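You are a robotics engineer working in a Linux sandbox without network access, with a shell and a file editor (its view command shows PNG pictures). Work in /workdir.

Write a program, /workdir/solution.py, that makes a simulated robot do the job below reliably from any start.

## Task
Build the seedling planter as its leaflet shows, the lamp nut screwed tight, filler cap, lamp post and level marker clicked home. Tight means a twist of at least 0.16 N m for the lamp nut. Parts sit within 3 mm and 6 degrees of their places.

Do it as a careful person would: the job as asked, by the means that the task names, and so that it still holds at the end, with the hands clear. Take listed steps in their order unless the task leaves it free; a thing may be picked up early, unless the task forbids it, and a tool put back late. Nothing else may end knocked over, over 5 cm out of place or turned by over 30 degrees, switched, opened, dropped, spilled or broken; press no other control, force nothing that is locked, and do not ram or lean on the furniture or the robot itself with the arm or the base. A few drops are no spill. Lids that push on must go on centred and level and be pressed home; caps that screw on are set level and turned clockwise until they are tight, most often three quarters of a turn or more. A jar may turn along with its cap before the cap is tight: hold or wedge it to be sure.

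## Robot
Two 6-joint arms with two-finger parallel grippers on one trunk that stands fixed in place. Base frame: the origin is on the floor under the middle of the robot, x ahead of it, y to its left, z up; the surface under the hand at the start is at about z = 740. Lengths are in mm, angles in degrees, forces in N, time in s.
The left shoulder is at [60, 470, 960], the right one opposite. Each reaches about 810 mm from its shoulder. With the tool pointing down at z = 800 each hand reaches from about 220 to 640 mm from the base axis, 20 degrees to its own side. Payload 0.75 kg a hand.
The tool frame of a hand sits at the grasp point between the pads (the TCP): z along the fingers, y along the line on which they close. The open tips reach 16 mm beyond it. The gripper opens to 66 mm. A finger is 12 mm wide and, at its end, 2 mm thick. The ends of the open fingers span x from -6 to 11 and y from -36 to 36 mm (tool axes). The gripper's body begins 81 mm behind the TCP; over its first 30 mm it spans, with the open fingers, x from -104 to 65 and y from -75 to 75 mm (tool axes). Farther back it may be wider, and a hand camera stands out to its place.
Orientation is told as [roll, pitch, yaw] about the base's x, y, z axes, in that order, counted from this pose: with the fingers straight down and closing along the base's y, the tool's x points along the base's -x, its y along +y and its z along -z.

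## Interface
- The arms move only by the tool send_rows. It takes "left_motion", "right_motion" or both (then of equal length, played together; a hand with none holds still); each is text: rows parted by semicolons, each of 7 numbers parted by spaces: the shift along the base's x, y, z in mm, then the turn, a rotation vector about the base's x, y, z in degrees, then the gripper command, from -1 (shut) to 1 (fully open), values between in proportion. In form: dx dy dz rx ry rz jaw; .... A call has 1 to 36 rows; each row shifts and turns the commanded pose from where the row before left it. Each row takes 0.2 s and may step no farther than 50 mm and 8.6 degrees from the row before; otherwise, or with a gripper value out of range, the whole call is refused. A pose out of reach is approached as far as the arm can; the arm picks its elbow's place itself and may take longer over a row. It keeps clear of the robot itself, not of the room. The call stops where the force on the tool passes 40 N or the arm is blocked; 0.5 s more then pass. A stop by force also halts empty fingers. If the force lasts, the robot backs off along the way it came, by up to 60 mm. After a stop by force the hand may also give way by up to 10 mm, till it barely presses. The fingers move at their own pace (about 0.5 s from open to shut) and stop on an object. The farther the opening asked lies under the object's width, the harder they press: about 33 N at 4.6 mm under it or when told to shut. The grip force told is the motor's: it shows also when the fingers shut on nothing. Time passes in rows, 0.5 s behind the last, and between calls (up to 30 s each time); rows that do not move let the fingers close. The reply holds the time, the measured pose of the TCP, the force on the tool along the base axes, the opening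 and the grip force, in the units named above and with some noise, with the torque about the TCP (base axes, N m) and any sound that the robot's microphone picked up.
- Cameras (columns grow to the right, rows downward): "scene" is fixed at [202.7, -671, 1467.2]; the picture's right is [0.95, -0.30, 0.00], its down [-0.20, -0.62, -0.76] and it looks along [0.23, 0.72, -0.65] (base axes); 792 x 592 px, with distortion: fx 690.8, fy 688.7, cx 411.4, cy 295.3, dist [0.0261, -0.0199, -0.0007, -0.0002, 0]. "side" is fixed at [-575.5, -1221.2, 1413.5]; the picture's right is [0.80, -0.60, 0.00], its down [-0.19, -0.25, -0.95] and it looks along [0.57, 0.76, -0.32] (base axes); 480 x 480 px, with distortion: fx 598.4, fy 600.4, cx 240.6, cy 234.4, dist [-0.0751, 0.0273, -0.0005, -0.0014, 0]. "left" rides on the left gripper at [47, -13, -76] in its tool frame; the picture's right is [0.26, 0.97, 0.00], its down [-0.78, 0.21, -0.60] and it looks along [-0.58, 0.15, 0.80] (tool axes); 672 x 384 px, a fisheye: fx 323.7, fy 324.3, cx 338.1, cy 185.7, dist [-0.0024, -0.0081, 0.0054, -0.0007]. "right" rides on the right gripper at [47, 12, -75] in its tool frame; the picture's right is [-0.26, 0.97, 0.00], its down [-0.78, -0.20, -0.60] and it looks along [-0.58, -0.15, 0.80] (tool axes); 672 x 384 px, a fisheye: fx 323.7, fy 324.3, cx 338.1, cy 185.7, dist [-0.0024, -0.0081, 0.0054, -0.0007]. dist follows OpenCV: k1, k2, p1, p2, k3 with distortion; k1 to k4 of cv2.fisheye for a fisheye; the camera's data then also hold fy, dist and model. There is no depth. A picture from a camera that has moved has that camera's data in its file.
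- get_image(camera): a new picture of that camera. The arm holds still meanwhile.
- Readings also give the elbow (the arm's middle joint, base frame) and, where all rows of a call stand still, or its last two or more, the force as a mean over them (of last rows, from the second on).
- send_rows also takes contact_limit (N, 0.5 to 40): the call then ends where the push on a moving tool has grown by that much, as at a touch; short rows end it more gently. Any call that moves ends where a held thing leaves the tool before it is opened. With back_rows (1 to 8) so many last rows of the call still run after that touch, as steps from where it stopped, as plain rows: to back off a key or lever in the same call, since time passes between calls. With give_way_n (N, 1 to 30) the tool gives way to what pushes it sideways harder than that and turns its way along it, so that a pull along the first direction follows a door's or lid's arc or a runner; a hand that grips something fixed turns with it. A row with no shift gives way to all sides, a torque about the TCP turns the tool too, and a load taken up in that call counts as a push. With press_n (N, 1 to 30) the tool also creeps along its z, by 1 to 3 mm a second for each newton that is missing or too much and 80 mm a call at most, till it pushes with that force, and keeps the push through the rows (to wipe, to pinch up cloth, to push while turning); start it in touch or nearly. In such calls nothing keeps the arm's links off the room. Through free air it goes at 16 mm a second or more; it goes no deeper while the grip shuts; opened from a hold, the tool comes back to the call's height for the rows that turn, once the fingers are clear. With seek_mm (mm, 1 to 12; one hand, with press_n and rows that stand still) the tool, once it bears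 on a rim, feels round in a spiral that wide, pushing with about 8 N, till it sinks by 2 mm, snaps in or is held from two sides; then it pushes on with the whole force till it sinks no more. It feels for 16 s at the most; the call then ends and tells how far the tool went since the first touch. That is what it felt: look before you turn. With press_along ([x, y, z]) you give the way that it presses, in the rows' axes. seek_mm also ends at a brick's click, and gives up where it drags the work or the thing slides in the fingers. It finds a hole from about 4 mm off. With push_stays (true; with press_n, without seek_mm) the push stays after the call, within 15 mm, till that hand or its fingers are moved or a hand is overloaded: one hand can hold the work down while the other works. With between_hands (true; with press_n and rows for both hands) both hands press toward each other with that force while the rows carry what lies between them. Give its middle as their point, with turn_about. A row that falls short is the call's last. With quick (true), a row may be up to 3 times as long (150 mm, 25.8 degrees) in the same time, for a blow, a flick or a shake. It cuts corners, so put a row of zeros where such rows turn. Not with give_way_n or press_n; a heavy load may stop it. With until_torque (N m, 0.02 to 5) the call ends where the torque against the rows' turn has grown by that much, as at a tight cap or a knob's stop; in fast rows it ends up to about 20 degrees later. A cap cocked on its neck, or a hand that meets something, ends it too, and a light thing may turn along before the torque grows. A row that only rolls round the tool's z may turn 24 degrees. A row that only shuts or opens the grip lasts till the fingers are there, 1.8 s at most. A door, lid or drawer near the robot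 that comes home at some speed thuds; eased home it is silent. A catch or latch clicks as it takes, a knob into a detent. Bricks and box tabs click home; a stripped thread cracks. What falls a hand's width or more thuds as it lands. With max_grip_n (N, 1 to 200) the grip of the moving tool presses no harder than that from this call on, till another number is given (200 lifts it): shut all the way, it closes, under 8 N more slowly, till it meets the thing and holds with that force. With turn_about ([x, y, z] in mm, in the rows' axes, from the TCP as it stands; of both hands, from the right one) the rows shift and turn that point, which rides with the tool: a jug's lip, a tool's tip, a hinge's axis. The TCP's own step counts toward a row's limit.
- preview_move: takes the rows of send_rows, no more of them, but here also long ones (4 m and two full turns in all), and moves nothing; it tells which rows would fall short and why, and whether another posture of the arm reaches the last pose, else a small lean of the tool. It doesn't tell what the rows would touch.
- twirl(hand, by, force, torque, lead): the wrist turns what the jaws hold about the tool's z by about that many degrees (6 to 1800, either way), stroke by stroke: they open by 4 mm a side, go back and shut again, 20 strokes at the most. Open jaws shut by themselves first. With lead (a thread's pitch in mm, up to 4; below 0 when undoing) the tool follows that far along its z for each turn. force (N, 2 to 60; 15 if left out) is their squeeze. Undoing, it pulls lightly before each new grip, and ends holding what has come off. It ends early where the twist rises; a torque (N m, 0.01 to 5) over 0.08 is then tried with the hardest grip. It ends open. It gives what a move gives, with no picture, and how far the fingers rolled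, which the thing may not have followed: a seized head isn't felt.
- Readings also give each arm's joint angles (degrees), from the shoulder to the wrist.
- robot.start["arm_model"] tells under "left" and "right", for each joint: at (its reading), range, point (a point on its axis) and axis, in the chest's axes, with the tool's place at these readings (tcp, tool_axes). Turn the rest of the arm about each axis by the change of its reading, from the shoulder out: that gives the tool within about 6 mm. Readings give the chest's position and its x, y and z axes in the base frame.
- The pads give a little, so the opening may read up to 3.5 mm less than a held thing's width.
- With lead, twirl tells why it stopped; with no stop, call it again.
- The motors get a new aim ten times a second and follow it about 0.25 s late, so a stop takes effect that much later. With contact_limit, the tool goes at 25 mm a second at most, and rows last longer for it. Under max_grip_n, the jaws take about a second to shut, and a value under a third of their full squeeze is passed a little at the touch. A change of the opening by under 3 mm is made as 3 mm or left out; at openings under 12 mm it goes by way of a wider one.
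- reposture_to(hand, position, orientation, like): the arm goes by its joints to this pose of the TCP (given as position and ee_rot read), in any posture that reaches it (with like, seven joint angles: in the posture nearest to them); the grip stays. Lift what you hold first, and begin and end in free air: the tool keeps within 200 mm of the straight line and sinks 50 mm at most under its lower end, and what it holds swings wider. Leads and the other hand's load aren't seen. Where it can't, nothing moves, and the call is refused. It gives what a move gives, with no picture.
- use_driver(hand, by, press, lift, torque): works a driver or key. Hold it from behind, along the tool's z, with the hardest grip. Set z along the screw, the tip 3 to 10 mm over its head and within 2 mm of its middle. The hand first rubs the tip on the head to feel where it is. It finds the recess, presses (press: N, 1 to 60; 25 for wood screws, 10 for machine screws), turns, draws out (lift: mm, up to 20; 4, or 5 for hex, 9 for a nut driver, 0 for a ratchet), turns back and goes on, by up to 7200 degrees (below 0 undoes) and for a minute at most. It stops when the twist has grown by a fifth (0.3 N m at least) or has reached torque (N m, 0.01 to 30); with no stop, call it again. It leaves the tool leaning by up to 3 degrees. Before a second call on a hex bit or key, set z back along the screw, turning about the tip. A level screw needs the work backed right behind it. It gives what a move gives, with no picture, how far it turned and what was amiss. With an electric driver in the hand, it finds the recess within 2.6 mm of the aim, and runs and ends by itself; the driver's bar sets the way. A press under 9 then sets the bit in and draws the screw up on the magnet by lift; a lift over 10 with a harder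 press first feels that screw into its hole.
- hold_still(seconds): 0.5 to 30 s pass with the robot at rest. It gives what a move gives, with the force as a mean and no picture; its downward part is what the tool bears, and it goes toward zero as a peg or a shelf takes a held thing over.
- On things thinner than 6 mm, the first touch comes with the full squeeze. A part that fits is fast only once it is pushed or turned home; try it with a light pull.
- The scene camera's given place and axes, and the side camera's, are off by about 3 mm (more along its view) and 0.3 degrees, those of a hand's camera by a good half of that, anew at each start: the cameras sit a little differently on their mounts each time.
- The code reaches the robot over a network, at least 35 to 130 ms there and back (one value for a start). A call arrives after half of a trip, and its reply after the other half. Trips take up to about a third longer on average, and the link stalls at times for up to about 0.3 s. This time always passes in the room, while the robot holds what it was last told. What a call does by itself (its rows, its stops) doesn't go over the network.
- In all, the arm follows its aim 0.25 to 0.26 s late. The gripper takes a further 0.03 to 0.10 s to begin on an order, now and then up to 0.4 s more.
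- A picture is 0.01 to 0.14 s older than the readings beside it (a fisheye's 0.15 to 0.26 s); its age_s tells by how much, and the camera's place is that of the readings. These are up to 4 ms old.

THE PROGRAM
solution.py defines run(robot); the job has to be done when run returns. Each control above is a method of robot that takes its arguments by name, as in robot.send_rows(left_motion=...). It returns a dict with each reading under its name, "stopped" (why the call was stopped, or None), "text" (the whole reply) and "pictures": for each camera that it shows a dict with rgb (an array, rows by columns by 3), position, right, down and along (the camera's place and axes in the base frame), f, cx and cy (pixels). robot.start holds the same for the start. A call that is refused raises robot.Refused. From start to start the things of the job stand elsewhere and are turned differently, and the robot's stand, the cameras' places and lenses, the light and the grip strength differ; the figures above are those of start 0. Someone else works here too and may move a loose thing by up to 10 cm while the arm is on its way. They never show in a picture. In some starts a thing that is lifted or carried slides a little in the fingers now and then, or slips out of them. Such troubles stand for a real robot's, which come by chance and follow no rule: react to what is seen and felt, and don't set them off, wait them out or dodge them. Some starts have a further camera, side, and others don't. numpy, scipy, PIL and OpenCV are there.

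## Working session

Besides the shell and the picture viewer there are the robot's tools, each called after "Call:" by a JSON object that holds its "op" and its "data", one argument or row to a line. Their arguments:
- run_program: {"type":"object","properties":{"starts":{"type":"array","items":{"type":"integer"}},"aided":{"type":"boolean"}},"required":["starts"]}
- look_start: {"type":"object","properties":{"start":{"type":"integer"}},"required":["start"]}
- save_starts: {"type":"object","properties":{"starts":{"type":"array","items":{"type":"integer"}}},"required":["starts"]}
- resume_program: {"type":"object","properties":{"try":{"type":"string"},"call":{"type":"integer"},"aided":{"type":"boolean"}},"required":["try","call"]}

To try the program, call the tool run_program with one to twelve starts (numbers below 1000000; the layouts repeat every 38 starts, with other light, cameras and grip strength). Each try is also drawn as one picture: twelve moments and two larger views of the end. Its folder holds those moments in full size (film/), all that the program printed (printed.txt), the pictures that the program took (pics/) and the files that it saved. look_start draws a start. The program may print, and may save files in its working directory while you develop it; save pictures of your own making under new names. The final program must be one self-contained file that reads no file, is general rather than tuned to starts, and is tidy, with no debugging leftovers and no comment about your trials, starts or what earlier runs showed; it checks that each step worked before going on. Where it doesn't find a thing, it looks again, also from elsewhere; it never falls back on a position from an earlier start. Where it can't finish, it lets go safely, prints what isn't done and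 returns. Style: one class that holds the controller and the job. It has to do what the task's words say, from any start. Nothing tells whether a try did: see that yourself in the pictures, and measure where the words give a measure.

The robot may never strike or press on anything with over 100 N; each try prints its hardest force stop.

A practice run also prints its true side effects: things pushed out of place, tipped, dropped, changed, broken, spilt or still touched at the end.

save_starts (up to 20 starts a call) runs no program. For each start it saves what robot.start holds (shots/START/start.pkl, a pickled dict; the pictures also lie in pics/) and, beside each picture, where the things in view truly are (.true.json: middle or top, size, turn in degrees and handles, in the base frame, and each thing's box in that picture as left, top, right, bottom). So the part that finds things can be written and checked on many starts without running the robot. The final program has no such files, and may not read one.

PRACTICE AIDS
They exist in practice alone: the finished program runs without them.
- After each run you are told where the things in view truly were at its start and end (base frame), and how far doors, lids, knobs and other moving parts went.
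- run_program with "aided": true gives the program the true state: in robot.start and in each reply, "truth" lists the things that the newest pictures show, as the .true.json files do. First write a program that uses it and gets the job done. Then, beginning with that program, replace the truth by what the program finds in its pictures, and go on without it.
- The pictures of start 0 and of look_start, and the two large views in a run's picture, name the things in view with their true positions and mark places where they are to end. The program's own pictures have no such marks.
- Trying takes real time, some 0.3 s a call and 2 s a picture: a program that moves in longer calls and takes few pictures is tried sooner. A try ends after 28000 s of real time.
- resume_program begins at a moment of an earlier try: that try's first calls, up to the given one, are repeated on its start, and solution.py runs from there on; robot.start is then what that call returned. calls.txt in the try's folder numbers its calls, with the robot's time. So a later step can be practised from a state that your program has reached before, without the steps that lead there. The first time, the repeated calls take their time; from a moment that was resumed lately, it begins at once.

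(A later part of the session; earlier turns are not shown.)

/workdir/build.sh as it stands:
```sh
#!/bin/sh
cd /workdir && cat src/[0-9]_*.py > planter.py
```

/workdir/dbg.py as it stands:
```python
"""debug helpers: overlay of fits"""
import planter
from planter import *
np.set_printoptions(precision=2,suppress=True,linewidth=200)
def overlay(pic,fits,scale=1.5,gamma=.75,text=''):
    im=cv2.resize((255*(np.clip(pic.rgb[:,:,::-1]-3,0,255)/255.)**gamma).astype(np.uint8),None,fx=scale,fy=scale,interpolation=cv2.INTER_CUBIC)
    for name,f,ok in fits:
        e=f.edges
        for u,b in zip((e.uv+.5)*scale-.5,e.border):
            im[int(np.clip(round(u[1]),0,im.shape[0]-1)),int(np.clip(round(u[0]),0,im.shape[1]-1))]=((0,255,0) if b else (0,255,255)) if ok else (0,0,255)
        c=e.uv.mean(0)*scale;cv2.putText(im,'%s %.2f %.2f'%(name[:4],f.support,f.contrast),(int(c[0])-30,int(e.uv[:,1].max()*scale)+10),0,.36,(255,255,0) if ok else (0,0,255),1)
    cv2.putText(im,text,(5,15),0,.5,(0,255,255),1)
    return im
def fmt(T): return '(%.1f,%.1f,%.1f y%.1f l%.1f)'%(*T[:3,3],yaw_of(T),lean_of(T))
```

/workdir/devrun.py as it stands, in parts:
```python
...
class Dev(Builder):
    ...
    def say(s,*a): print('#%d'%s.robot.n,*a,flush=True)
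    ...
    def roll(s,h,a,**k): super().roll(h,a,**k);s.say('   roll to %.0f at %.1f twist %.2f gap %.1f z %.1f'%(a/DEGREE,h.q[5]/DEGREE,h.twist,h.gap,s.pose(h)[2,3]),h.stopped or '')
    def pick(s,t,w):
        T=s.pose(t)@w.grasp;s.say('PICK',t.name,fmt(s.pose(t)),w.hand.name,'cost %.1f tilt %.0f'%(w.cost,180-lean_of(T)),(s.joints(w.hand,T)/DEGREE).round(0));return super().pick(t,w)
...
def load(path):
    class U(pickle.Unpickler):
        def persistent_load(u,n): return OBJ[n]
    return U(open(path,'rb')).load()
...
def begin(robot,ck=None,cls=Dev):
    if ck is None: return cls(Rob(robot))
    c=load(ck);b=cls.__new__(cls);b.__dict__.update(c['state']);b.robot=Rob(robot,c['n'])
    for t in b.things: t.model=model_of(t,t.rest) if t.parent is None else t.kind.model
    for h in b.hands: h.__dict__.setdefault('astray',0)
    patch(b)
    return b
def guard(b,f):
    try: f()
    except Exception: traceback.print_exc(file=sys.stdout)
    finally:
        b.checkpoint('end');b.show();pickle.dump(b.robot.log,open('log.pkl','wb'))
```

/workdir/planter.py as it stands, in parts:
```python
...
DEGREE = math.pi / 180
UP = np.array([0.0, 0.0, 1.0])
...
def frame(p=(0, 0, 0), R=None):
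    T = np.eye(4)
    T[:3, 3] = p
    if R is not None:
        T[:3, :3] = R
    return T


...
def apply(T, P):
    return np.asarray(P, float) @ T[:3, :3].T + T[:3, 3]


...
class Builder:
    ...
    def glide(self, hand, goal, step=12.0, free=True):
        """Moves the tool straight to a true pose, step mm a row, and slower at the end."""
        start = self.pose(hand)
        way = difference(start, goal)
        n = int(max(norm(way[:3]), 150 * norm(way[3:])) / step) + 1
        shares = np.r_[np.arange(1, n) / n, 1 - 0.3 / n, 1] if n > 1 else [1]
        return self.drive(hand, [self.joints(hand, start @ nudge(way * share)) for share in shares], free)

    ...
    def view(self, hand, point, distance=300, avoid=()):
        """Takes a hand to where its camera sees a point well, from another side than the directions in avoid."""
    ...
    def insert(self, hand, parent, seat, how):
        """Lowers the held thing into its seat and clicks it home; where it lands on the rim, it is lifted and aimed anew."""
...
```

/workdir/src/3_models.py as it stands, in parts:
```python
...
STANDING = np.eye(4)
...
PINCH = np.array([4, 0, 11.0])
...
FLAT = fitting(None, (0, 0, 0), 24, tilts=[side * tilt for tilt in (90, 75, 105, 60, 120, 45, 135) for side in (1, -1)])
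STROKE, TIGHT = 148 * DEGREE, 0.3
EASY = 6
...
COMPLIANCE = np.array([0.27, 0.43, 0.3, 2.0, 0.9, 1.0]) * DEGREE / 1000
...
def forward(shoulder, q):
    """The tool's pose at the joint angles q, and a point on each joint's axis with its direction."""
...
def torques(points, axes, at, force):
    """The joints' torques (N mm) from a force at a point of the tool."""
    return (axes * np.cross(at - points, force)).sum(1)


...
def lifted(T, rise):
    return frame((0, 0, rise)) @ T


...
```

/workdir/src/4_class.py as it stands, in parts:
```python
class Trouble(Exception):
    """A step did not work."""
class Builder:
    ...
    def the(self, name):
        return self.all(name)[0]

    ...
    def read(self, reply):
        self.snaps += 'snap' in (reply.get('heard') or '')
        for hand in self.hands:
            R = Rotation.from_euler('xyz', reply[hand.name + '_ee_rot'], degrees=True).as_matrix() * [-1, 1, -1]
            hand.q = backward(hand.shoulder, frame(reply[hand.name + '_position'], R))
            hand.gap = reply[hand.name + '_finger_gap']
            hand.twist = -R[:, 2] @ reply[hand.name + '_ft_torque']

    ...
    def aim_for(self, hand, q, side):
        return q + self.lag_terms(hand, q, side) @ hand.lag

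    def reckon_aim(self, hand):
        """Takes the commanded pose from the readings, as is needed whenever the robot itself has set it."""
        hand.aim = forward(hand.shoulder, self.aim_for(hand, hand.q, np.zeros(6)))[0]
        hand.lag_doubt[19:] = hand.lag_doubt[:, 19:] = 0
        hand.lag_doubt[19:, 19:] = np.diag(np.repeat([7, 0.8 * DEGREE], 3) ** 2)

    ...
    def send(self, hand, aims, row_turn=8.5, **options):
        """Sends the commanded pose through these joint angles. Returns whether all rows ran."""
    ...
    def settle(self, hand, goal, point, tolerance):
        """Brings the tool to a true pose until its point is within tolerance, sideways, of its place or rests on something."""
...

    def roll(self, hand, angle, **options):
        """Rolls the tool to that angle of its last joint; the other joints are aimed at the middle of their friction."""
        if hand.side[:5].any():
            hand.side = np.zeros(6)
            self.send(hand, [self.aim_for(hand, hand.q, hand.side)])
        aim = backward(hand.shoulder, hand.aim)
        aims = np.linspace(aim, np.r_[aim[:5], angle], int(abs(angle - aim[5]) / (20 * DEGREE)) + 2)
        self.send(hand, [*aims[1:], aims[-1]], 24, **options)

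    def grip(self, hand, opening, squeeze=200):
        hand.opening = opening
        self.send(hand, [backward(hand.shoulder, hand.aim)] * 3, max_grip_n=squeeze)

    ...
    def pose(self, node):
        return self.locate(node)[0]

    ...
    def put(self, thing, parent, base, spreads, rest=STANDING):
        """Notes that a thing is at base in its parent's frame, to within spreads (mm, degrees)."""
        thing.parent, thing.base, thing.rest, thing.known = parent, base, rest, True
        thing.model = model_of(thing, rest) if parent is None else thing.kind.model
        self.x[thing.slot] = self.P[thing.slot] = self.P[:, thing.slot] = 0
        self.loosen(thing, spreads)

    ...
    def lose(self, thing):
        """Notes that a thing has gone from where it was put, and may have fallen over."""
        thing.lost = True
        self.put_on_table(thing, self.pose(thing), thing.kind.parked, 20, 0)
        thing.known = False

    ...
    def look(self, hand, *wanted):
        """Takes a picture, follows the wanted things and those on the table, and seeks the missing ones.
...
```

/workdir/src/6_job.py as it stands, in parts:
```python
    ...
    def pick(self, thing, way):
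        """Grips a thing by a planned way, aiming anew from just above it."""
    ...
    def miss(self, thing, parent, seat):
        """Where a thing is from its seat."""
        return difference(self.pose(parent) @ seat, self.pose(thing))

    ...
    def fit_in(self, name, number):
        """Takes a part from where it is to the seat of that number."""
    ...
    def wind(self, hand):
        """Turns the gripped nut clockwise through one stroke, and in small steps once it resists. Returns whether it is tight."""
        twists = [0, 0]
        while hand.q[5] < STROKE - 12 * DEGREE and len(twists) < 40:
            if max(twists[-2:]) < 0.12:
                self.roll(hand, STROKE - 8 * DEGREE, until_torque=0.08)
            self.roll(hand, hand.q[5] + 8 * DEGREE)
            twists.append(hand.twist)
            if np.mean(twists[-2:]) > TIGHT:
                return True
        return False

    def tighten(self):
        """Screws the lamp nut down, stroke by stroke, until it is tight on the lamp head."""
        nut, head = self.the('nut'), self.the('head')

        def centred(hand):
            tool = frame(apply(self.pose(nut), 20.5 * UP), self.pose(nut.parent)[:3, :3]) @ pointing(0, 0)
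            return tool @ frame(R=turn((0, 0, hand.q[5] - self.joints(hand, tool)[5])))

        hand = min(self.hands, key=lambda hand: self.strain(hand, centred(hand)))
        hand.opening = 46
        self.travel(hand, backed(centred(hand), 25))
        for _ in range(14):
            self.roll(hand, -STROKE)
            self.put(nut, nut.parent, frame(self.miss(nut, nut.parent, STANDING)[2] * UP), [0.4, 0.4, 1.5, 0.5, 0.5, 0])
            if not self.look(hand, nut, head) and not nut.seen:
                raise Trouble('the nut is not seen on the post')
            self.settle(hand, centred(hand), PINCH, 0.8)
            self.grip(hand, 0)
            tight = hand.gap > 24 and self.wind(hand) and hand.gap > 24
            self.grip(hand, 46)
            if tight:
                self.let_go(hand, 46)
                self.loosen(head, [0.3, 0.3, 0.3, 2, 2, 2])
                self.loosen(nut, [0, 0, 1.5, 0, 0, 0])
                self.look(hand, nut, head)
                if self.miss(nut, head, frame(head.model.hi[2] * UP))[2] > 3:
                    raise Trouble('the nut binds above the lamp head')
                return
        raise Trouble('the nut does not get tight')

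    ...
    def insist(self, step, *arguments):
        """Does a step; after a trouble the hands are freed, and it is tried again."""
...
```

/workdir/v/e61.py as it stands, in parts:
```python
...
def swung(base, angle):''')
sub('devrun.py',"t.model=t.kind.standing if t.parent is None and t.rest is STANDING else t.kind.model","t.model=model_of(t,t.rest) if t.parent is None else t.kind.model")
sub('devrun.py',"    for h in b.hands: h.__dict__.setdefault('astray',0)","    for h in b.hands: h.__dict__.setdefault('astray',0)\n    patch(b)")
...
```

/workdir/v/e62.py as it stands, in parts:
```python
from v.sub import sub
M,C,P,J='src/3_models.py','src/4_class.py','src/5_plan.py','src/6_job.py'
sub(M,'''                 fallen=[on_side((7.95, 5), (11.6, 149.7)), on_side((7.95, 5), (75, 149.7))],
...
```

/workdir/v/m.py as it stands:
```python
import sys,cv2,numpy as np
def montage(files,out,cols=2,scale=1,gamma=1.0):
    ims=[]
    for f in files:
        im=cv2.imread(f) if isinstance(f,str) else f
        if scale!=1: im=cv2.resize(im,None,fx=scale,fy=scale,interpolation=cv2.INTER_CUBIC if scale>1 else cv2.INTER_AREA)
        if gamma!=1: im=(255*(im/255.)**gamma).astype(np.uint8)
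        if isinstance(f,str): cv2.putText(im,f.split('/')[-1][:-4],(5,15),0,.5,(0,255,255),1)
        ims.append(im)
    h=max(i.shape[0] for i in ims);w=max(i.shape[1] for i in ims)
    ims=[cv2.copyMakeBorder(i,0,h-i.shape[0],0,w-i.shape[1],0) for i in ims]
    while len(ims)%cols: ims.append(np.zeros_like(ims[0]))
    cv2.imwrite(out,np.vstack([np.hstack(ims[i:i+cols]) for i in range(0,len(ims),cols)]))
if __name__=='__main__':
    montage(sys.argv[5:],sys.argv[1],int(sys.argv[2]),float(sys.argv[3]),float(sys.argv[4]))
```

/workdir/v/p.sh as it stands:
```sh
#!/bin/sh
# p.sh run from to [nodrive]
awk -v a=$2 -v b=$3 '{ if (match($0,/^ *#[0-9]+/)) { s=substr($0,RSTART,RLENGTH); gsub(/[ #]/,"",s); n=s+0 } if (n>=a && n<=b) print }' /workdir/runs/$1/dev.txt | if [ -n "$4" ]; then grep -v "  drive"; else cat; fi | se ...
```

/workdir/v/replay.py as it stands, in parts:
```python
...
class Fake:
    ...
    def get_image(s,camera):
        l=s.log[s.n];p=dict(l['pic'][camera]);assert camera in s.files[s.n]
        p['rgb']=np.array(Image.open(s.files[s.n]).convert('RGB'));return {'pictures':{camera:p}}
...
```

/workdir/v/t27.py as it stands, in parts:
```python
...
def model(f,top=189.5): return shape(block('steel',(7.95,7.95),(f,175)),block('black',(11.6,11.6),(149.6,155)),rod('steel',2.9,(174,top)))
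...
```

```bash
cd /workdir; ls runs/047_start128/pics | tail -20; python v/m.py v/a.png 3 0.8 0.7 $(ls runs/047_start128/pics/*_right.png | tail -7 | head -6)
```

```text
596_right.json
596_right.png
598_right.json
598_right.png
600_right.json
600_right.png
602_right.json
602_right.png
604_right.json
604_right.png
606_right.json
606_right.png
608_right.json
608_right.png
```

View /workdir/v/a.png

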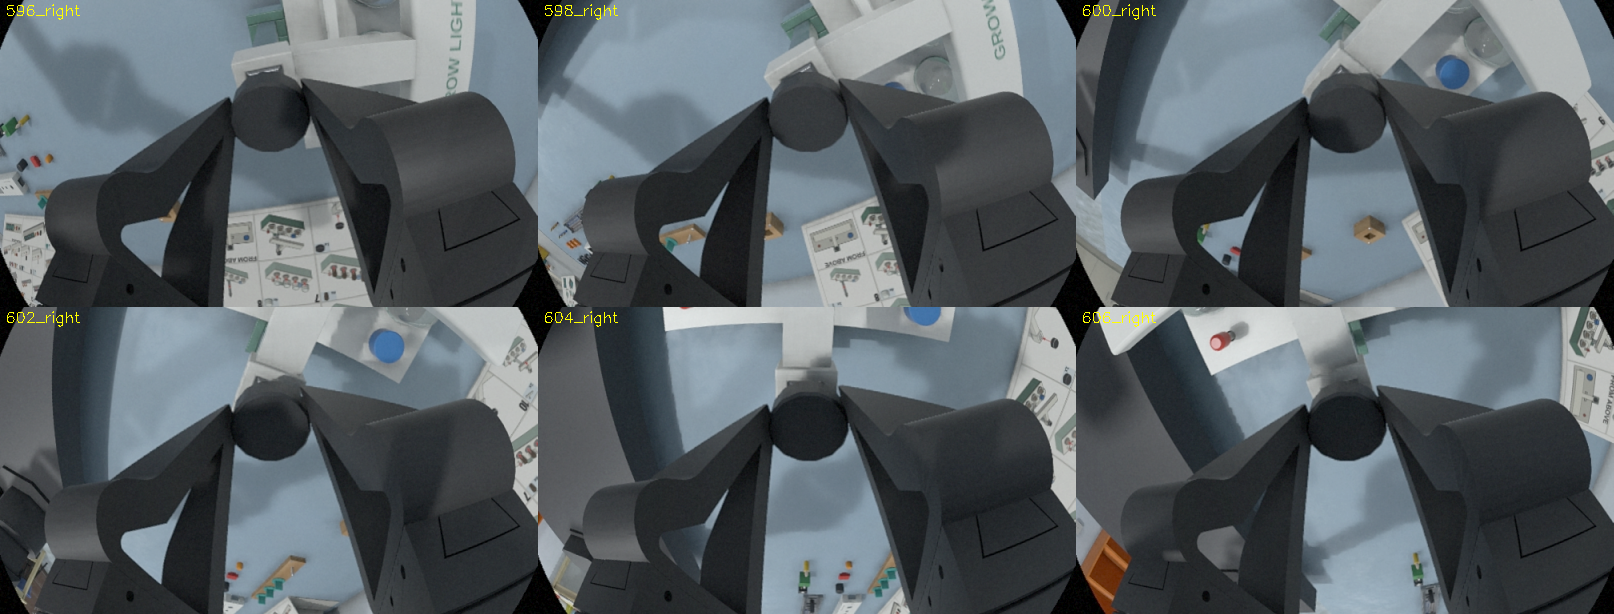

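```bash
cd /workdir; cat > solution.py <<'EOF'
import sys,pickle,json;sys.path.insert(0,'/workdir')
import numpy as np,cv2
def run(robot):
    log={e['n']:e for e in pickle.load(open('/workdir/runs/046_start128/log.pkl','rb'))}
    kw=dict(log[541]['kw']);rows=kw.pop('right_motion').split(';');print(kw)
    def show(tag,r): print(tag,'t',r['time_s'],r['right_position'],r['right_ee_rot'],r['right_contact_force'],r['right_ft_torque'],r['right_finger_gap'],r['right_joint angles'][-1],r.get('heard'),(r['stopped'] or '')[:70])
    show('start',robot.start)
    show('rows',robot.send_rows(right_motion=';'.join(rows),**kw))
    robot.get_image(camera='right')
EOF
```

```text
(no output)
```

Call:
{"op": "resume_program", "data": {
  "try": "046_start128",
  "call": 540,
  "aided": true
}}

```text
start 128: the program ran to its end; ended at 969 s after 2 calls; force stops 1, the hardest at 41 N; side effects: eb neon tipped; pl dome0 on the floor; pl plug2 on the floor; pl dome2 on the floor; pl dome3 on the floor; eb neon was pushed out of place; picture: runs/048_start128/film.png
truly, at the start (base frame, mm): planter trough middle [555.0, 32.0, 771.0], turned -88.0 degrees; water pump middle [365.0, 58.0, 765.0], turned -68.0 degrees; level float middle [408.0, 124.0, 782.0], turned -67.0 degrees; planter deck middle [500.0, 262.0, 757.0], turned -2.0 degrees; net pot middle [359.0, 378.0, 760.0], turned -85.0 degrees; seedling plug middle [327.0, 463.0, 770.0], turned -52.0 degrees; grow dome middle [434.0, -342.0, 760.0], turned -112.0 degrees; net pot middle [515.0, 403.0, 760.0], turned -81.0 degrees; seedling plug middle [433.0, 462.0, 770.0], turned -30.0 degrees; grow dome middle [510.0, -372.0, 760.0], turned -78.0 degrees; net pot middle [596.0, 384.0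, 760.0], turned -68.0 degrees; seedling plug middle [703.0, 341.0, 770.0], turned -12.0 degrees; grow dome middle [587.0, -411.0, 760.0], turned -82.0 degrees; net pot middle [757.0, 275.0, 760.0], turned -65.0 degrees; seedling plug middle [649.0, 488.0, 770.0], turned 52.0 degrees; grow dome middle [740.0, -383.0, 760.0], turned -92.0 degrees
truly, at the end (base frame, mm): planter trough middle [817.0, 399.0, 826.0], turned 40.0 degrees; water pump middle [442.0, 621.0, 778.0], turned 1.0 degrees; level float middle [671.0, 103.0, 860.0], turned 23.0 degrees; planter deck middle [710.0, 204.0, 821.0], turned -131.0 degrees; net pot middle [636.0, 107.0, 815.0], turned -52.0 degrees; seedling plug middle [694.0, -217.0, 780.0], turned -43.0 degrees; grow dome middle [129.0, 188.0, 1084.0], turned -161.0 degrees; net pot middle [738.0, 419.0, 1067.0], turned -32.0 degrees; seedling plug middle [600.0, 232.0, 806.0], turned 30.0 degrees; grow dome middle [416.0, 502.0, 976.0], turned -160.0 degrees; net pot middle [107.0, 591.0, 1310.0], turned 100.0 degrees; seedling plug middle [-1218.0, -411.0, 39.0], turned -24.0 degrees; grow dome middle [337.0, -687.0, 779.0], turned -104.0 degrees; net pot middle [397.0, -399.0, 764.0], turned 43.0 degrees; seedling plug middle [237.0, 361.0, 1053.0], turned -103.0 degrees; grow dome middle [850.0, -2545.0, 960.0], turned -100.0 degrees
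{'until_torque': 0.08}
start t 965.4 [398.4, -50.9, 970.5] [0.4, 1.8, -160.5] [7.5, 9.7, 1.9] [-0.1, 0.22, -0.01] 28.5 -148.0 None 
rows t 968.5 [378.7, -36.7, 984.7] [3.7, 2.3, -11.4] [0.2, -0.9, -0.1] [0.16, -0.27, -0.05] 28.5 63.9 pop, thud, thud, thud, thud stopped in row 13 (right hand): the force on the tool passed its limit
```

```bash
cd /workdir; rm -rf src_bak3; cp -r src src_bak3; cat > v/e63.py <<'EOF'
from v.sub import sub
sub('src/4_class.py','''    def roll(self, hand, angle, **options):
        """Rolls the tool to that angle of its last joint; the other joints are aimed at the middle of their friction."""
        if hand.side[:5].any():
            hand.side = np.zeros(6)
            self.send(hand, [self.aim_for(hand, hand.q, hand.side)])
        aim =''','''    def weigh(self, hand, force):
        """Aims the joints at the middle of their friction, and beyond it so that the tool bears down with that force."""
        tool, points, axes = forward(hand.shoulder, hand.q)
        hand.side = np.zeros(6)
        self.send(hand, [self.aim_for(hand, hand.q, hand.side) + COMPLIANCE * torques(points, axes, tool[:3, 3], -force * UP)])

    def roll(self, hand, angle, **options):
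        """Rolls the tool to that angle of its last joint; the aims of the other joints stay."""
        aim =''')
sub('src/6_job.py','''        """Turns the gripped nut clockwise through one stroke, and in small steps once it resists. Returns whether it is tight."""
        twists = [0, 0]
        while hand.q[5] < STROKE - 12 * DEGREE and len(twists) < 40:
            if max(twists[-2:]) < 0.12:
                self.roll(hand, STROKE - 8 * DEGREE, until_torque=0.08)
            self.roll(hand, hand.q[5] + 8 * DEGREE)
            twists.append(hand.twist)
            if np.mean(twists[-2:]) > TIGHT:
                return True
        return False
''','''        """Turns the gripped nut clockwise through one stroke, and in small steps once it resists. Returns whether it is tight.

        The hand bears on the nut meanwhile, or it might creep up and lift the nut off a thread that has not yet caught.
        """
        twists = [0, 0]
        self.weigh(hand, NUT_PRESS)
        while hand.q[5] < STROKE - 12 * DEGREE and len(twists) < 40 and np.mean(twists[-2:]) < TIGHT:
            if max(twists[-2:]) < 0.12:
                self.roll(hand, STROKE - 8 * DEGREE, until_torque=0.08)
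            self.roll(hand, hand.q[5] + 8 * DEGREE)
            twists.append(hand.twist)
        self.weigh(hand, 0)
        return np.mean(twists[-2:]) >= TIGHT

    def check_nut(self, hand, nut, head):
        """Sees how far down its thread the nut is; if in doubt, from farther off too. One that has come off is lost."""
        self.put(nut, nut.parent, frame(self.miss(nut, nut.parent, STANDING)[2] * UP), [0.4, 0.4, 1.5, 0.5, 0.5, 0])
        self.look(hand, nut, head)
        if not nut.seen:
            self.view(hand, apply(self.pose(nut), nut.model.middle), 170, [self.pose(hand)[:3, 2]])
            self.look(hand, nut, head)
            if not nut.seen:
                nut.done = False
                self.lose(nut)
            raise Trouble('the nut is not seen on the post')
''')
sub('src/6_job.py','''        nut, head = self.the('nut'), self.the('head')

        def centred(hand):
            tool = frame(apply(self.pose(nut), 20.5 * UP),''','''        nut, head = self.the('nut'), self.the('head')
        if not nut.done:
            self.fit_in('nut', 0)

        def centred(hand):
            tool = frame(apply(self.pose(nut), 22.5 * UP),''')
sub('src/6_job.py','''        for _ in range(14):
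            self.roll(hand, -STROKE)
            self.put(nut, nut.parent, frame(self.miss(nut, nut.parent, STANDING)[2] * UP), [0.4, 0.4, 1.5, 0.5, 0.5, 0])
            if not self.look(hand, nut, head) and not nut.seen:
                raise Trouble('the nut is not seen on the post')
            self.settle(hand, centred(hand), PINCH, 0.8)
            self.grip(hand, 0)
            tight = hand.gap > 24 and self.wind(hand) and hand.gap > 24
''','''        for _ in range(14):
            self.weigh(hand, 0)
            self.roll(hand, -STROKE)
            self.check_nut(hand, nut, head)
            self.settle(hand, centred(hand), PINCH, 0.8)
            self.grip(hand, 0)
            # Fingers that have sunk below the nut would feel the twist of the lamp head.
            tight = hand.gap > 24 and self.wind(hand) and hand.gap > 24 and self.pose(hand)[2, 3] > centred(hand)[2, 3] - 6
''')
sub('src/3_models.py','STROKE, TIGHT = 148 * DEGREE, 0.3','STROKE, NUT_PRESS, TIGHT = 148 * DEGREE, 5, 0.3')
sub('devrun.py',"    def pick(s,t,w):","    def weigh(s,h,f): super().weigh(h,f);s.say('   weigh',f,'xyz',s.pose(h)[:3,3].round(1))\n    def pick(s,t,w):")
EOF
PYTHONPATH=. python v/e63.py; ./build.sh
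cat > solution.py <<'EOF'
import sys;sys.path.insert(0,'/workdir')
from devrun import *
def run(robot):
    out=sys.stdout;sys.stdout=open('dev.txt','w')
    try:
        b=begin(robot,'/workdir/runs/046_start128/ck_530.pkl');b.robot.n=540
        h=b.hands[1];b.read(robot.start);h.opening=0;h.side=np.zeros(6);b.reckon_aim(h)
        def go():
            b.wind(h);b.grip(h,46)
            b.insist(b.tighten)
            print('The steps are done')
        guard(b,go)
    finally:
        sys.stdout.close();sys.stdout=out
        print(''.join(l[:100] for l in open('dev.txt') if l.startswith(('Trouble','The ','Not done','Traceback')))[-500:])
EOF
grep -n "MOUNTS" src/*.py | head -3
```

```text
src/2_eye.py:5:MOUNTS = {'left': MOUNT, 'right': np.diag([1, -1, 1, 1.0]) @ MOUNT @ np.diag([-1, 1, 1, 1.0])}
src/4_class.py:11:        self.hands = [self.new_hand(name) for name in MOUNTS]
src/4_class.py:27:                   mount=MOUNTS[name], tables=[], opening=66.0, held=None, holds=[], out=True, stopped=None, astray=0,
```

Call:
{"op": "resume_program", "data": {
  "try": "046_start128",
  "call": 540,
  "aided": true
}}

```text
start 128: the program ran to its end; ended at 1115 s after 88 calls; force stops 0; side effects: none; picture: runs/049_start128/film.png
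truly, at the start (base frame, mm): planter trough middle [555.0, 32.0, 771.0], turned -88.0 degrees; water pump middle [365.0, 58.0, 765.0], turned -68.0 degrees; level float middle [408.0, 124.0, 782.0], turned -67.0 degrees; planter deck middle [500.0, 262.0, 757.0], turned -2.0 degrees; net pot middle [359.0, 378.0, 760.0], turned -85.0 degrees; seedling plug middle [327.0, 463.0, 770.0], turned -52.0 degrees; grow dome middle [434.0, -342.0, 760.0], turned -112.0 degrees; net pot middle [515.0, 403.0, 760.0], turned -81.0 degrees; seedling plug middle [433.0, 462.0, 770.0], turned -30.0 degrees; grow dome middle [510.0, -372.0, 760.0], turned -78.0 degrees; net pot middle [596.0, 384.0, 760.0], turned -68.0 degrees; seedling plug middle [703.0, 341.0, 770.0], turned -12.0 degrees; grow dome middle [587.0, -411.0, 760.0], turned -82.0 degrees; net pot middle [757.0, 275.0, 760.0], turned -65.0 degrees; seedling plug middle [649.0, 488.0, 770.0], turned 52.0 degrees; grow dome middle [740.0, -383.0, 760.0], turned -92.0 degrees
truly, at the end (base frame, mm): planter trough middle [397.0, 3.0, 771.0], turned -178.0 degrees; level float middle [292.0, -13.0, 788.0], turned -62.0 degrees; planter deck middle [395.0, 21.0, 813.0], turned -178.0 degrees; net pot middle [290.0, 38.0, 794.0], turned -80.0 degrees; seedling plug middle [290.0, 39.0, 806.0], turned -47.0 degrees; grow dome middle [290.0, 39.0, 826.0], turned -103.0 degrees; net pot middle [358.0, 41.0, 794.0], turned -72.0 degrees; seedling plug middle [358.0, 40.0, 806.0], turned -28.0 degrees; grow dome middle [358.0, 40.0, 826.0], turned -75.0 degrees; net pot middle [430.0, 45.0, 794.0], turned -64.0 degrees; seedling plug middle [498.0, 46.0, 806.0], turned 5.0 degrees; grow dome middle [431.0, 45.0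, 826.0], turned -80.0 degrees; net pot middle [498.0, 45.0, 794.0], turned -138.0 degrees; seedling plug middle [431.0, 45.0, 806.0], turned 57.0 degrees; grow dome middle [499.0, 46.0, 826.0], turned -85.0 degrees; grow lamp middle [396.0, -2.0, 931.0], turned -178.0 degrees
The steps are done
```

```bash
cd /workdir; W=130 v/p.sh 049_start128 540 900 | grep -v "look\|grip 46" | cut -c1-125
```

```text
#541 weigh 5 xyz [398.8 -52.2 971.3]
#542 roll to 140 at 139.4 twist 0.06 gap 28.5 z 970.8 
#543 roll to 147 at 146.7 twist 0.01 gap 28.5 z 970.8 
#544 weigh 0 xyz [398.8 -52.1 970.9]
#545 CHECKPOINT tighten t=974 real 37
#546 drive r 3 mv [0.5 -0.1 -4.4 -1.2 3.5 0.] err [-0.24 -0.01 -1.44 0.71 0.83 -0.13] tcp [0.5 0.9 7.6] 
#547 weigh 0 xyz [398.5 -51.3 1004.5]
#548 roll to -148 at -147.9 twist -0.06 gap 46.5 z 999.6 
#548 miss nut [-0.2 -0.4 182.8 1.2 -0.1 -0.]
#550 drive r 4 mv [0.2 -0.7 6.7 -0.9 -5.8 0.] err [-0.13 0.63 -0.06 0.31 0.08 -0.22] tcp [0.1 -0.1 -5.6] 
#551 drive r 1 mv [0.1 -0.6 0.1 -0.3 -0.1 0.2] err [-0.02 0.48 -0.05 -0.02 0.08 -0.12] tcp [0.2 -0.2 -4.2] 
#552 drive r 1 mv [0. -0.5 0.1 0. -0.1 0.1] err [0.01 0.16 -0.05 -0.01 0.04 -0.09] tcp [-0. 0.1 -1.2] 
#553 grip 0 gap 29.0 F 33.4
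#554 weigh 5 xyz [399. -52.3 970.8]
#555 roll to 140 at 139.7 twist 0.07 gap 29.0 z 970.1 
#556 roll to 148 at 147.5 twist 0.01 gap 29.0 z 970.1 
#557 weigh 0 xyz [398.8 -51.6 970.2]
#559 weigh 0 xyz [398.9 -51.4 969.7]
#560 roll to -148 at -147.7 twist -0.03 gap 46.0 z 968.0 
#560 miss nut [-0.3 -0.1 182.6 0. -0.3 0.]
#562 drive r 1 mv [-0. 0.1 -0.7 -0.2 0.8 0.] err [0. -0.26 0.89 0.2 -0.6 -0.12] tcp [-1.1 -0.2 -2.3] 
#563 drive r 1 mv [-0. 0.3 -0.9 -0.2 0.6 0.1] err [-0.02 -0.22 0.1 0.18 -0.07 0.05] tcp [-0.4 0.2 1.5] 
#564 grip 0 gap 28.4 F 32.9
#565 weigh 5 xyz [399.4 -52.4 972.1]
#566 roll to 140 at 139.6 twist 0.03 gap 28.4 z 971.5 
#567 roll to 148 at 147.2 twist 0.07 gap 28.4 z 971.4 
#568 weigh 0 xyz [399.2 -52. 971.5]
#570 weigh 0 xyz [398.8 -52.3 971.8]
#571 roll to -148 at -147.5 twist -0.03 gap 46.4 z 974.2 
#571 miss nut [-0.4 -0. 181.7 -0. -0.1 0.]
#573 drive r 1 mv [-0. 0.3 0.3 -0. -0.4 0.] err [-0.01 -0.08 -0.22 -0.13 0.24 -0.03] tcp [0.4 -0.4 2.] 
#574 drive r 1 mv [0. 0.1 0.2 0.1 -0.2 0.] err [0.01 0.02 -0.3 -0.13 0.21 -0.01] tcp [0.5 -0. 1.4] 
#575 grip 0 gap 28.8 F 32.7
#576 weigh 5 xyz [399.4 -52.2 971.2]
#577 roll to 140 at 139.5 twist 0.10 gap 28.7 z 970.2 
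#578 roll to 147 at 147.2 twist 0.06 gap 28.7 z 970.1 
#579 weigh 0 xyz [398.4 -51.4 970.2]
#581 weigh 0 xyz [398.3 -51.4 970.3]
#582 roll to -148 at -147.7 twist -0.02 gap 45.6 z 971.0 
#582 miss nut [-0.3 0.1 181.2 0. -0.2 0.]
#584 drive r 1 mv [-0.1 0.2 -0. 0.2 -0.1 0.] err [0.01 -0.13 -0.03 -0.07 0. -0.23] tcp [0.2 -0. 1.4] 
#585 grip 0 gap 28.4 F 32.8
#586 weigh 5 xyz [399.6 -52.3 969.6]
#587 roll to 140 at 139.7 twist 0.03 gap 28.4 z 968.2 
#588 roll to 148 at 147.5 twist 0.07 gap 28.4 z 968.1 
#589 weigh 0 xyz [398.9 -51.8 968.2]
#591 weigh 0 xyz [399.1 -52. 968.5]
#592 roll to -148 at -147.6 twist 0.02 gap 46.4 z 968.5 
#592 miss nut [-0.3 -0.1 180.2 -0. -0. -0.]
#594 drive r 1 mv [-0.1 -0.1 0.2 -0.1 -0.2 0.] err [0.03 0.09 -0.22 -0.06 0.18 0.05] tcp [0. 0.1 0.4] 
#595 grip 0 gap 28.4 F 33.2
#596 weigh 5 xyz [399.6 -52.6 968.8]
#597 roll to 140 at 139.7 twist 0.05 gap 28.4 z 968.1 
#598 roll to 148 at 147.4 twist 0.05 gap 28.4 z 968.1 
#599 weigh 0 xyz [398.6 -51.8 968.2]
#601 weigh 0 xyz [398.6 -51.6 968.5]
#602 roll to -148 at -147.7 twist -0.03 gap 46.4 z 969.9 
#602 miss nut [-0.2 -0. 179.7 0.1 -0.2 0.]
#604 drive r 1 mv [-0. 0. 0.4 -0.1 -0.4 0.] err [-0.04 0.07 -0.05 0. -0.07 0.1] tcp [0.6 0.1 -0.4] 
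#605 grip 0 gap 28.6 F 33.0
#606 weigh 5 xyz [400.2 -52. 967.]
#607 roll to 140 at 140.0 twist 0.05 gap 28.5 z 965.9 
#608 roll to 148 at 147.8 twist 0.11 gap 28.5 z 965.9 
#609 weigh 0 xyz [399.3 -51. 965.9]
#611 weigh 0 xyz [399.2 -51.4 966.2]
#612 roll to -148 at -147.4 twist -0.01 gap 45.5 z 966.5 
#612 miss nut [-0.3 -0.2 178.8 -0. -0.1 -0.]
#614 drive r 1 mv [-0.1 -0.3 0.5 0.2 -0.1 0.] err [-0.04 0.12 0.02 -0.17 -0.07 0.01] tcp [0.9 -0.5 -1.2] 
#615 drive r 1 mv [0. -0.1 -0. 0.2 0.1 -0.] err [-0.01 -0.15 0.33 -0.13 -0.02 0.33] tcp [-0.2 -1.2 -0.3] 
#616 drive r 1 mv [0. 0.2 -0.3 0.1 0. -0.3] err [0.03 0.01 0.39 0.1 -0.28 0.18] tcp [-0.7 0.1 -2.2] 
#617 drive r 1 mv [-0. -0. -0.4 -0.1 0.3 -0.2] err [-0.04 0.15 -0.17 0.05 0.06 0.1] tcp [0.4 0.1 -0.5] 
#618 grip 0 gap 28.4 F 33.6
#619 weigh 5 xyz [399.9 -52. 966.5]
 #620 send_rows STOP stopped in row 6 (right hand): the torque grew by the amount asked; the commanded pose is now the measur
#620 roll to 140 at -56.1 twist -0.21 gap 28.4 z 966.0 stopped in row 6 (right hand): the torque grew by the amount asked; th
#621 roll to -48 at -50.2 twist 0.29 gap 28.4 z 966.0 
#622 roll to -42 at -44.6 twist 0.31 gap 28.4 z 966.0 
#623 roll to -37 at -39.0 twist 0.36 gap 28.4 z 966.0 
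#624 weigh 0 xyz [399.1 -53.3 966.]
#627 drive r 5 mv [-0. 1.9 -12.2 -0. 10.1 0.] err [0.03 0.21 0.16 0.09 0.05 -0.93] tcp [-0.7 0. -2.8] C F[-17.7, -20.3, -9.3]
#628 miss nut [-0.5 0.3 0.1 -1.2 -0.1 0.6]
The steps are done
#628 CHECKPOINT end t=1115 real 505
trough(395.8,24.9,740.1 y-177.3 l0.0); deck(395.3,24.2,795.8 y-177.5 l0.1); head(398.8,-52.9,921.3 y-177.4 l1.5); post(399.2,
left off [-1.06 -0.2 0.97 4.57 -2. -0.83] sag [0. 0.02 -0.05 0.06 -0.02 0.] shift [-4.52 -0.62 1.41] lag [-0.08 -0.15 -0.06 -
right off [-0.03 0.59 -0.3 1. 1.59 2.35] sag [0. -0.04 -0.01 0.23 0.05 0.] shift [6.41 0.69 1.5] lag [-0.08 -0.16 -0.04 -0.27
```

```bash
cd /workdir; cat > solution.py <<'EOF'
import sys;sys.path.insert(0,'/workdir')
from devrun import *
class Stop(Exception): pass
class T(Dev):
    def wind(s,h): print('The nut is gripped for a stroke');raise Stop
def run(robot):
    out=sys.stdout;sys.stdout=open('dev.txt','w')
    try:
        b=begin(robot,'/workdir/runs/046_start128/ck_530.pkl',T);b.robot.n=540
        h=b.hands[1];b.read(robot.start);h.opening=0;h.side=np.zeros(6);b.reckon_aim(h)
        def go():
            b.glide(h,lifted(b.pose(h),11),free=False);b.glide(h,frame(json.load(open('/workdir/dev.json'))['shift'])@b.pose(h),free=False)
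            b.grip(h,46)
            try: b.insist(b.tighten)
            except Stop: pass
        guard(b,go)
    finally:
        sys.stdout.close();sys.stdout=out
        print(''.join(l[:100] for l in open('dev.txt') if l.startswith(('Trouble','The ','Not done','Traceback')))[-500:])
EOF
echo '{"shift":[0,-7,0]}' > dev.json; grep -h "twist" runs/04[036]_start*/dev.txt | awk '{for(i=1;i<=NF;i++) if($i=="twist") print $(i+1)}' | sort -n | tail -8 | tr '\n' ' '; grep -l crack runs/*/dev.txt | head
```

```text
0.39 0.39 0.40 0.40 0.40 0.40 0.42 0.49 
```

Call:
{"op": "resume_program", "data": {
  "try": "046_start128",
  "call": 540,
  "aided": true
}}

```text
start 128: the program ran to its end; ended at 1030 s after 41 calls; force stops 0; side effects: pl knob is still touched; picture: runs/050_start128/film.png
truly, at the start (base frame, mm): planter trough middle [555.0, 32.0, 771.0], turned -88.0 degrees; water pump middle [365.0, 58.0, 765.0], turned -68.0 degrees; level float middle [408.0, 124.0, 782.0], turned -67.0 degrees; planter deck middle [500.0, 262.0, 757.0], turned -2.0 degrees; net pot middle [359.0, 378.0, 760.0], turned -85.0 degrees; seedling plug middle [327.0, 463.0, 770.0], turned -52.0 degrees; grow dome middle [434.0, -342.0, 760.0], turned -112.0 degrees; net pot middle [515.0, 403.0, 760.0], turned -81.0 degrees; seedling plug middle [433.0, 462.0, 770.0], turned -30.0 degrees; grow dome middle [510.0, -372.0, 760.0], turned -78.0 degrees; net pot middle [596.0, 384.0, 760.0], turned -68.0 degrees; seedling plug middle [703.0, 341.0, 770.0], turned -12.0 degrees; grow dome middle [587.0, -411.0, 760.0], turned -82.0 degrees; net pot middle [757.0, 275.0, 760.0], turned -65.0 degrees; seedling plug middle [649.0, 488.0, 770.0],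 turned 52.0 degrees; grow dome middle [740.0, -383.0, 760.0], turned -92.0 degrees
truly, at the end (base frame, mm): planter trough middle [397.0, 3.0, 771.0], turned -178.0 degrees; level float middle [292.0, -13.0, 788.0], turned -62.0 degrees; planter deck middle [395.0, 21.0, 813.0], turned -178.0 degrees; net pot middle [290.0, 38.0, 794.0], turned -80.0 degrees; seedling plug middle [290.0, 39.0, 806.0], turned -47.0 degrees; grow dome middle [290.0, 39.0, 826.0], turned -103.0 degrees; net pot middle [358.0, 41.0, 794.0], turned -72.0 degrees; seedling plug middle [358.0, 40.0, 806.0], turned -28.0 degrees; grow dome middle [358.0, 40.0, 826.0], turned -75.0 degrees; net pot middle [430.0, 45.0, 794.0], turned -64.0 degrees; seedling plug middle [498.0, 46.0, 806.0], turned 5.0 degrees; grow dome middle [430.0, 45.0, 826.0], turned -80.0 degrees; net pot middle [498.0, 45.0, 794.0], turned -138.0 degrees; seedling plug middle [430.0, 45.0, 806.0], turned 57.0 degrees; grow dome middle [499.0, 46.0, 826.0], turned -85.0 degrees; grow lamp middle [396.0, -2.0, 930.0], turned -177.0 degrees
Trouble: the nut is not seen on the post.
The nut is gripped for a stroke
```

```bash
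cd /workdir; W=170 v/p.sh 050_start128 540 900 1 | head -70
```

```text
 #543 send_rows ['heard: thud']
#543 grip 46 gap 45.5 F 0.0
#543 CHECKPOINT tighten t=969 real 13
#545 weigh 0 xyz [398.7 -51.5 1001.4]
#546 roll to -148 at -148.4 twist 0.03 gap 45.5 z 1001.6 
#546 miss nut [-0.2 -0.4 182.8 1.2 -0.1 -0.]
#547 look r !nut[0.08/0.00/51] d=[-0.1 -0. -0.1 -0. -0. 0.2] head[0.94/0.60/53] d=[-0.1 -0.1 -0.1 -0.1 -0. 0.1]
#549 look r !nut[0.11/-0.01/47] d=[0. 0.1 -0.1 -0. -0. -0.] head[1.00/0.81/81] d=[0. 0.1 -0.2 -0.1 0. -0.1]
Trouble: the nut is not seen on the post.
#551 look r !nut[0.51/0.08/45] d=[0. 0. 0. 0. 0. 0.]
#553 look r !nut[0.26/0.13/38] d=[0. 0. 0. 0. 0. 0.]
#555 look r nut[0.69/0.83/58] d=[-53.8 211.2 -66.5 0. -0. 176.6] +nut(465,-260)[0.69/0.83/58]
#555 PICK nut (464.7,-260.2,740.0 y0.0 l0.0) right cost 0.0 tilt 0 [28. 37. 6. -1. 46. 115.]
#557 look r nut[0.86/0.67/58] d=[-0.6 0.3 0.1 -0. 0. -0.]
#561 grip 0 gap 27.9 F 33.1
#563 look r nut[0.97/0.82/32] d=[-0.2 -0.6 0.2 1.3 0.2 -0.]
#565 look r nut[] d=[-0.1 -0.3 -0.1 -0. -0. -0.] !post[] d=[-0.1 -0.3 0. 0. -0. 0.1] head[0.96/0.76/72] d=[-0.1 -0.3 0.1 0. -0. 0.1]
#568 look r nut[] d=[-0. -0. 0. -0. 0. 0.] !post[] d=[-0. -0.2 0. -0. 0. 0.] head[0.88/0.56/51] d=[-0. -0.1 0.1 0. 0. 0.]
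#568 miss nut [-0.2 -0.7 -0.6 -0.4 0.3 0.]
#569 miss nut [-0. -0.5 -0.6 -0.3 0.2 -0.]
#570 grip 38 gap 37.7 F 0.1
#572 look r nut[1.00/0.94/50] d=[-0.3 -0.4 0.1 1.3 0.1 0.] !post[] d=[0. 0.1 -0. 0. -0. 0.] head[0.91/0.77/55] d=[-0. 0.1 0. 0. -0. 0.]
#572 miss nut [-0.3 -0.4 0.1 1.3 0.2 0.]
#574 weigh 0 xyz [399.3 -50.6 992.1]
#575 roll to -148 at -147.8 twist -0.09 gap 45.6 z 996.6 
#575 miss nut [-0.3 -0.4 182.7 1.3 0.2 0.]
#576 look r nut[1.00/0.94/49] d=[-0.6 -0.3 0.1 0. -0.2 0.1] head[0.91/0.62/54] d=[-0.2 -0.1 0. 0. -0. 0.1]
#581 grip 0 gap 28.4 F 33.0
The nut is gripped for a stroke
#581 CHECKPOINT end t=1030 real 131
trough(395.7,25.1,740.1 y-177.2 l0.1); deck(395.2,24.4,795.8 y-177.4 l0.0); head(398.8,-52.8,921.1 y-176.8 l2.6); post(399.4,-53.2,766.6 y-176.6 l0.3); pump(442.0,-0.1,74
left off [-1.06 -0.2 0.97 4.57 -2. -0.83] sag [0. 0.02 -0.05 0.06 -0.02 0.] shift [-4.52 -0.62 1.4] lag [-0.08 -0.15 -0.06 -0.49 -0.34 -0.3 0.12 0.95 0.45 0.09 0.16 0.19]
right off [-0.02 0.52 -0.3 0.98 1.62 2.36] sag [0. -0.04 -0.01 0.22 0.03 0.] shift [6.43 0.71 1.18] lag [-0.08 -0.16 -0.04 -0.35 -0.29 -0.3 0.15 1.12 0.28 0.11 0.06 0.14]
```

```bash
cd /workdir; cp dev_solution.py solution.py; echo '{}' > dev.json; cat dev_solution.py
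OMP_NUM_THREADS=1 timeout 500 python v/dry.py 14 2>&1 | tail -5
```

```text
import sys;sys.path.insert(0,'/workdir')
from devrun import *
def run(robot):
    out=sys.stdout;sys.stdout=open('dev.txt','w')
    try:
        b=begin(robot)
        guard(b,b.build)
    finally:
        sys.stdout.close();sys.stdout=out
        print(''.join(l[:100] for l in open('dev.txt') if l.startswith(('Trouble','The ','Not done','Traceback')))[-500:])
14 t=841 pics=126 cpu=18 pumL0/0P floL0/0P capR1/-20P marR0/0P capR1/-20 potL4/-45 pluL1/-20 domR1/-20 domR2/-30 posR2/-38
```

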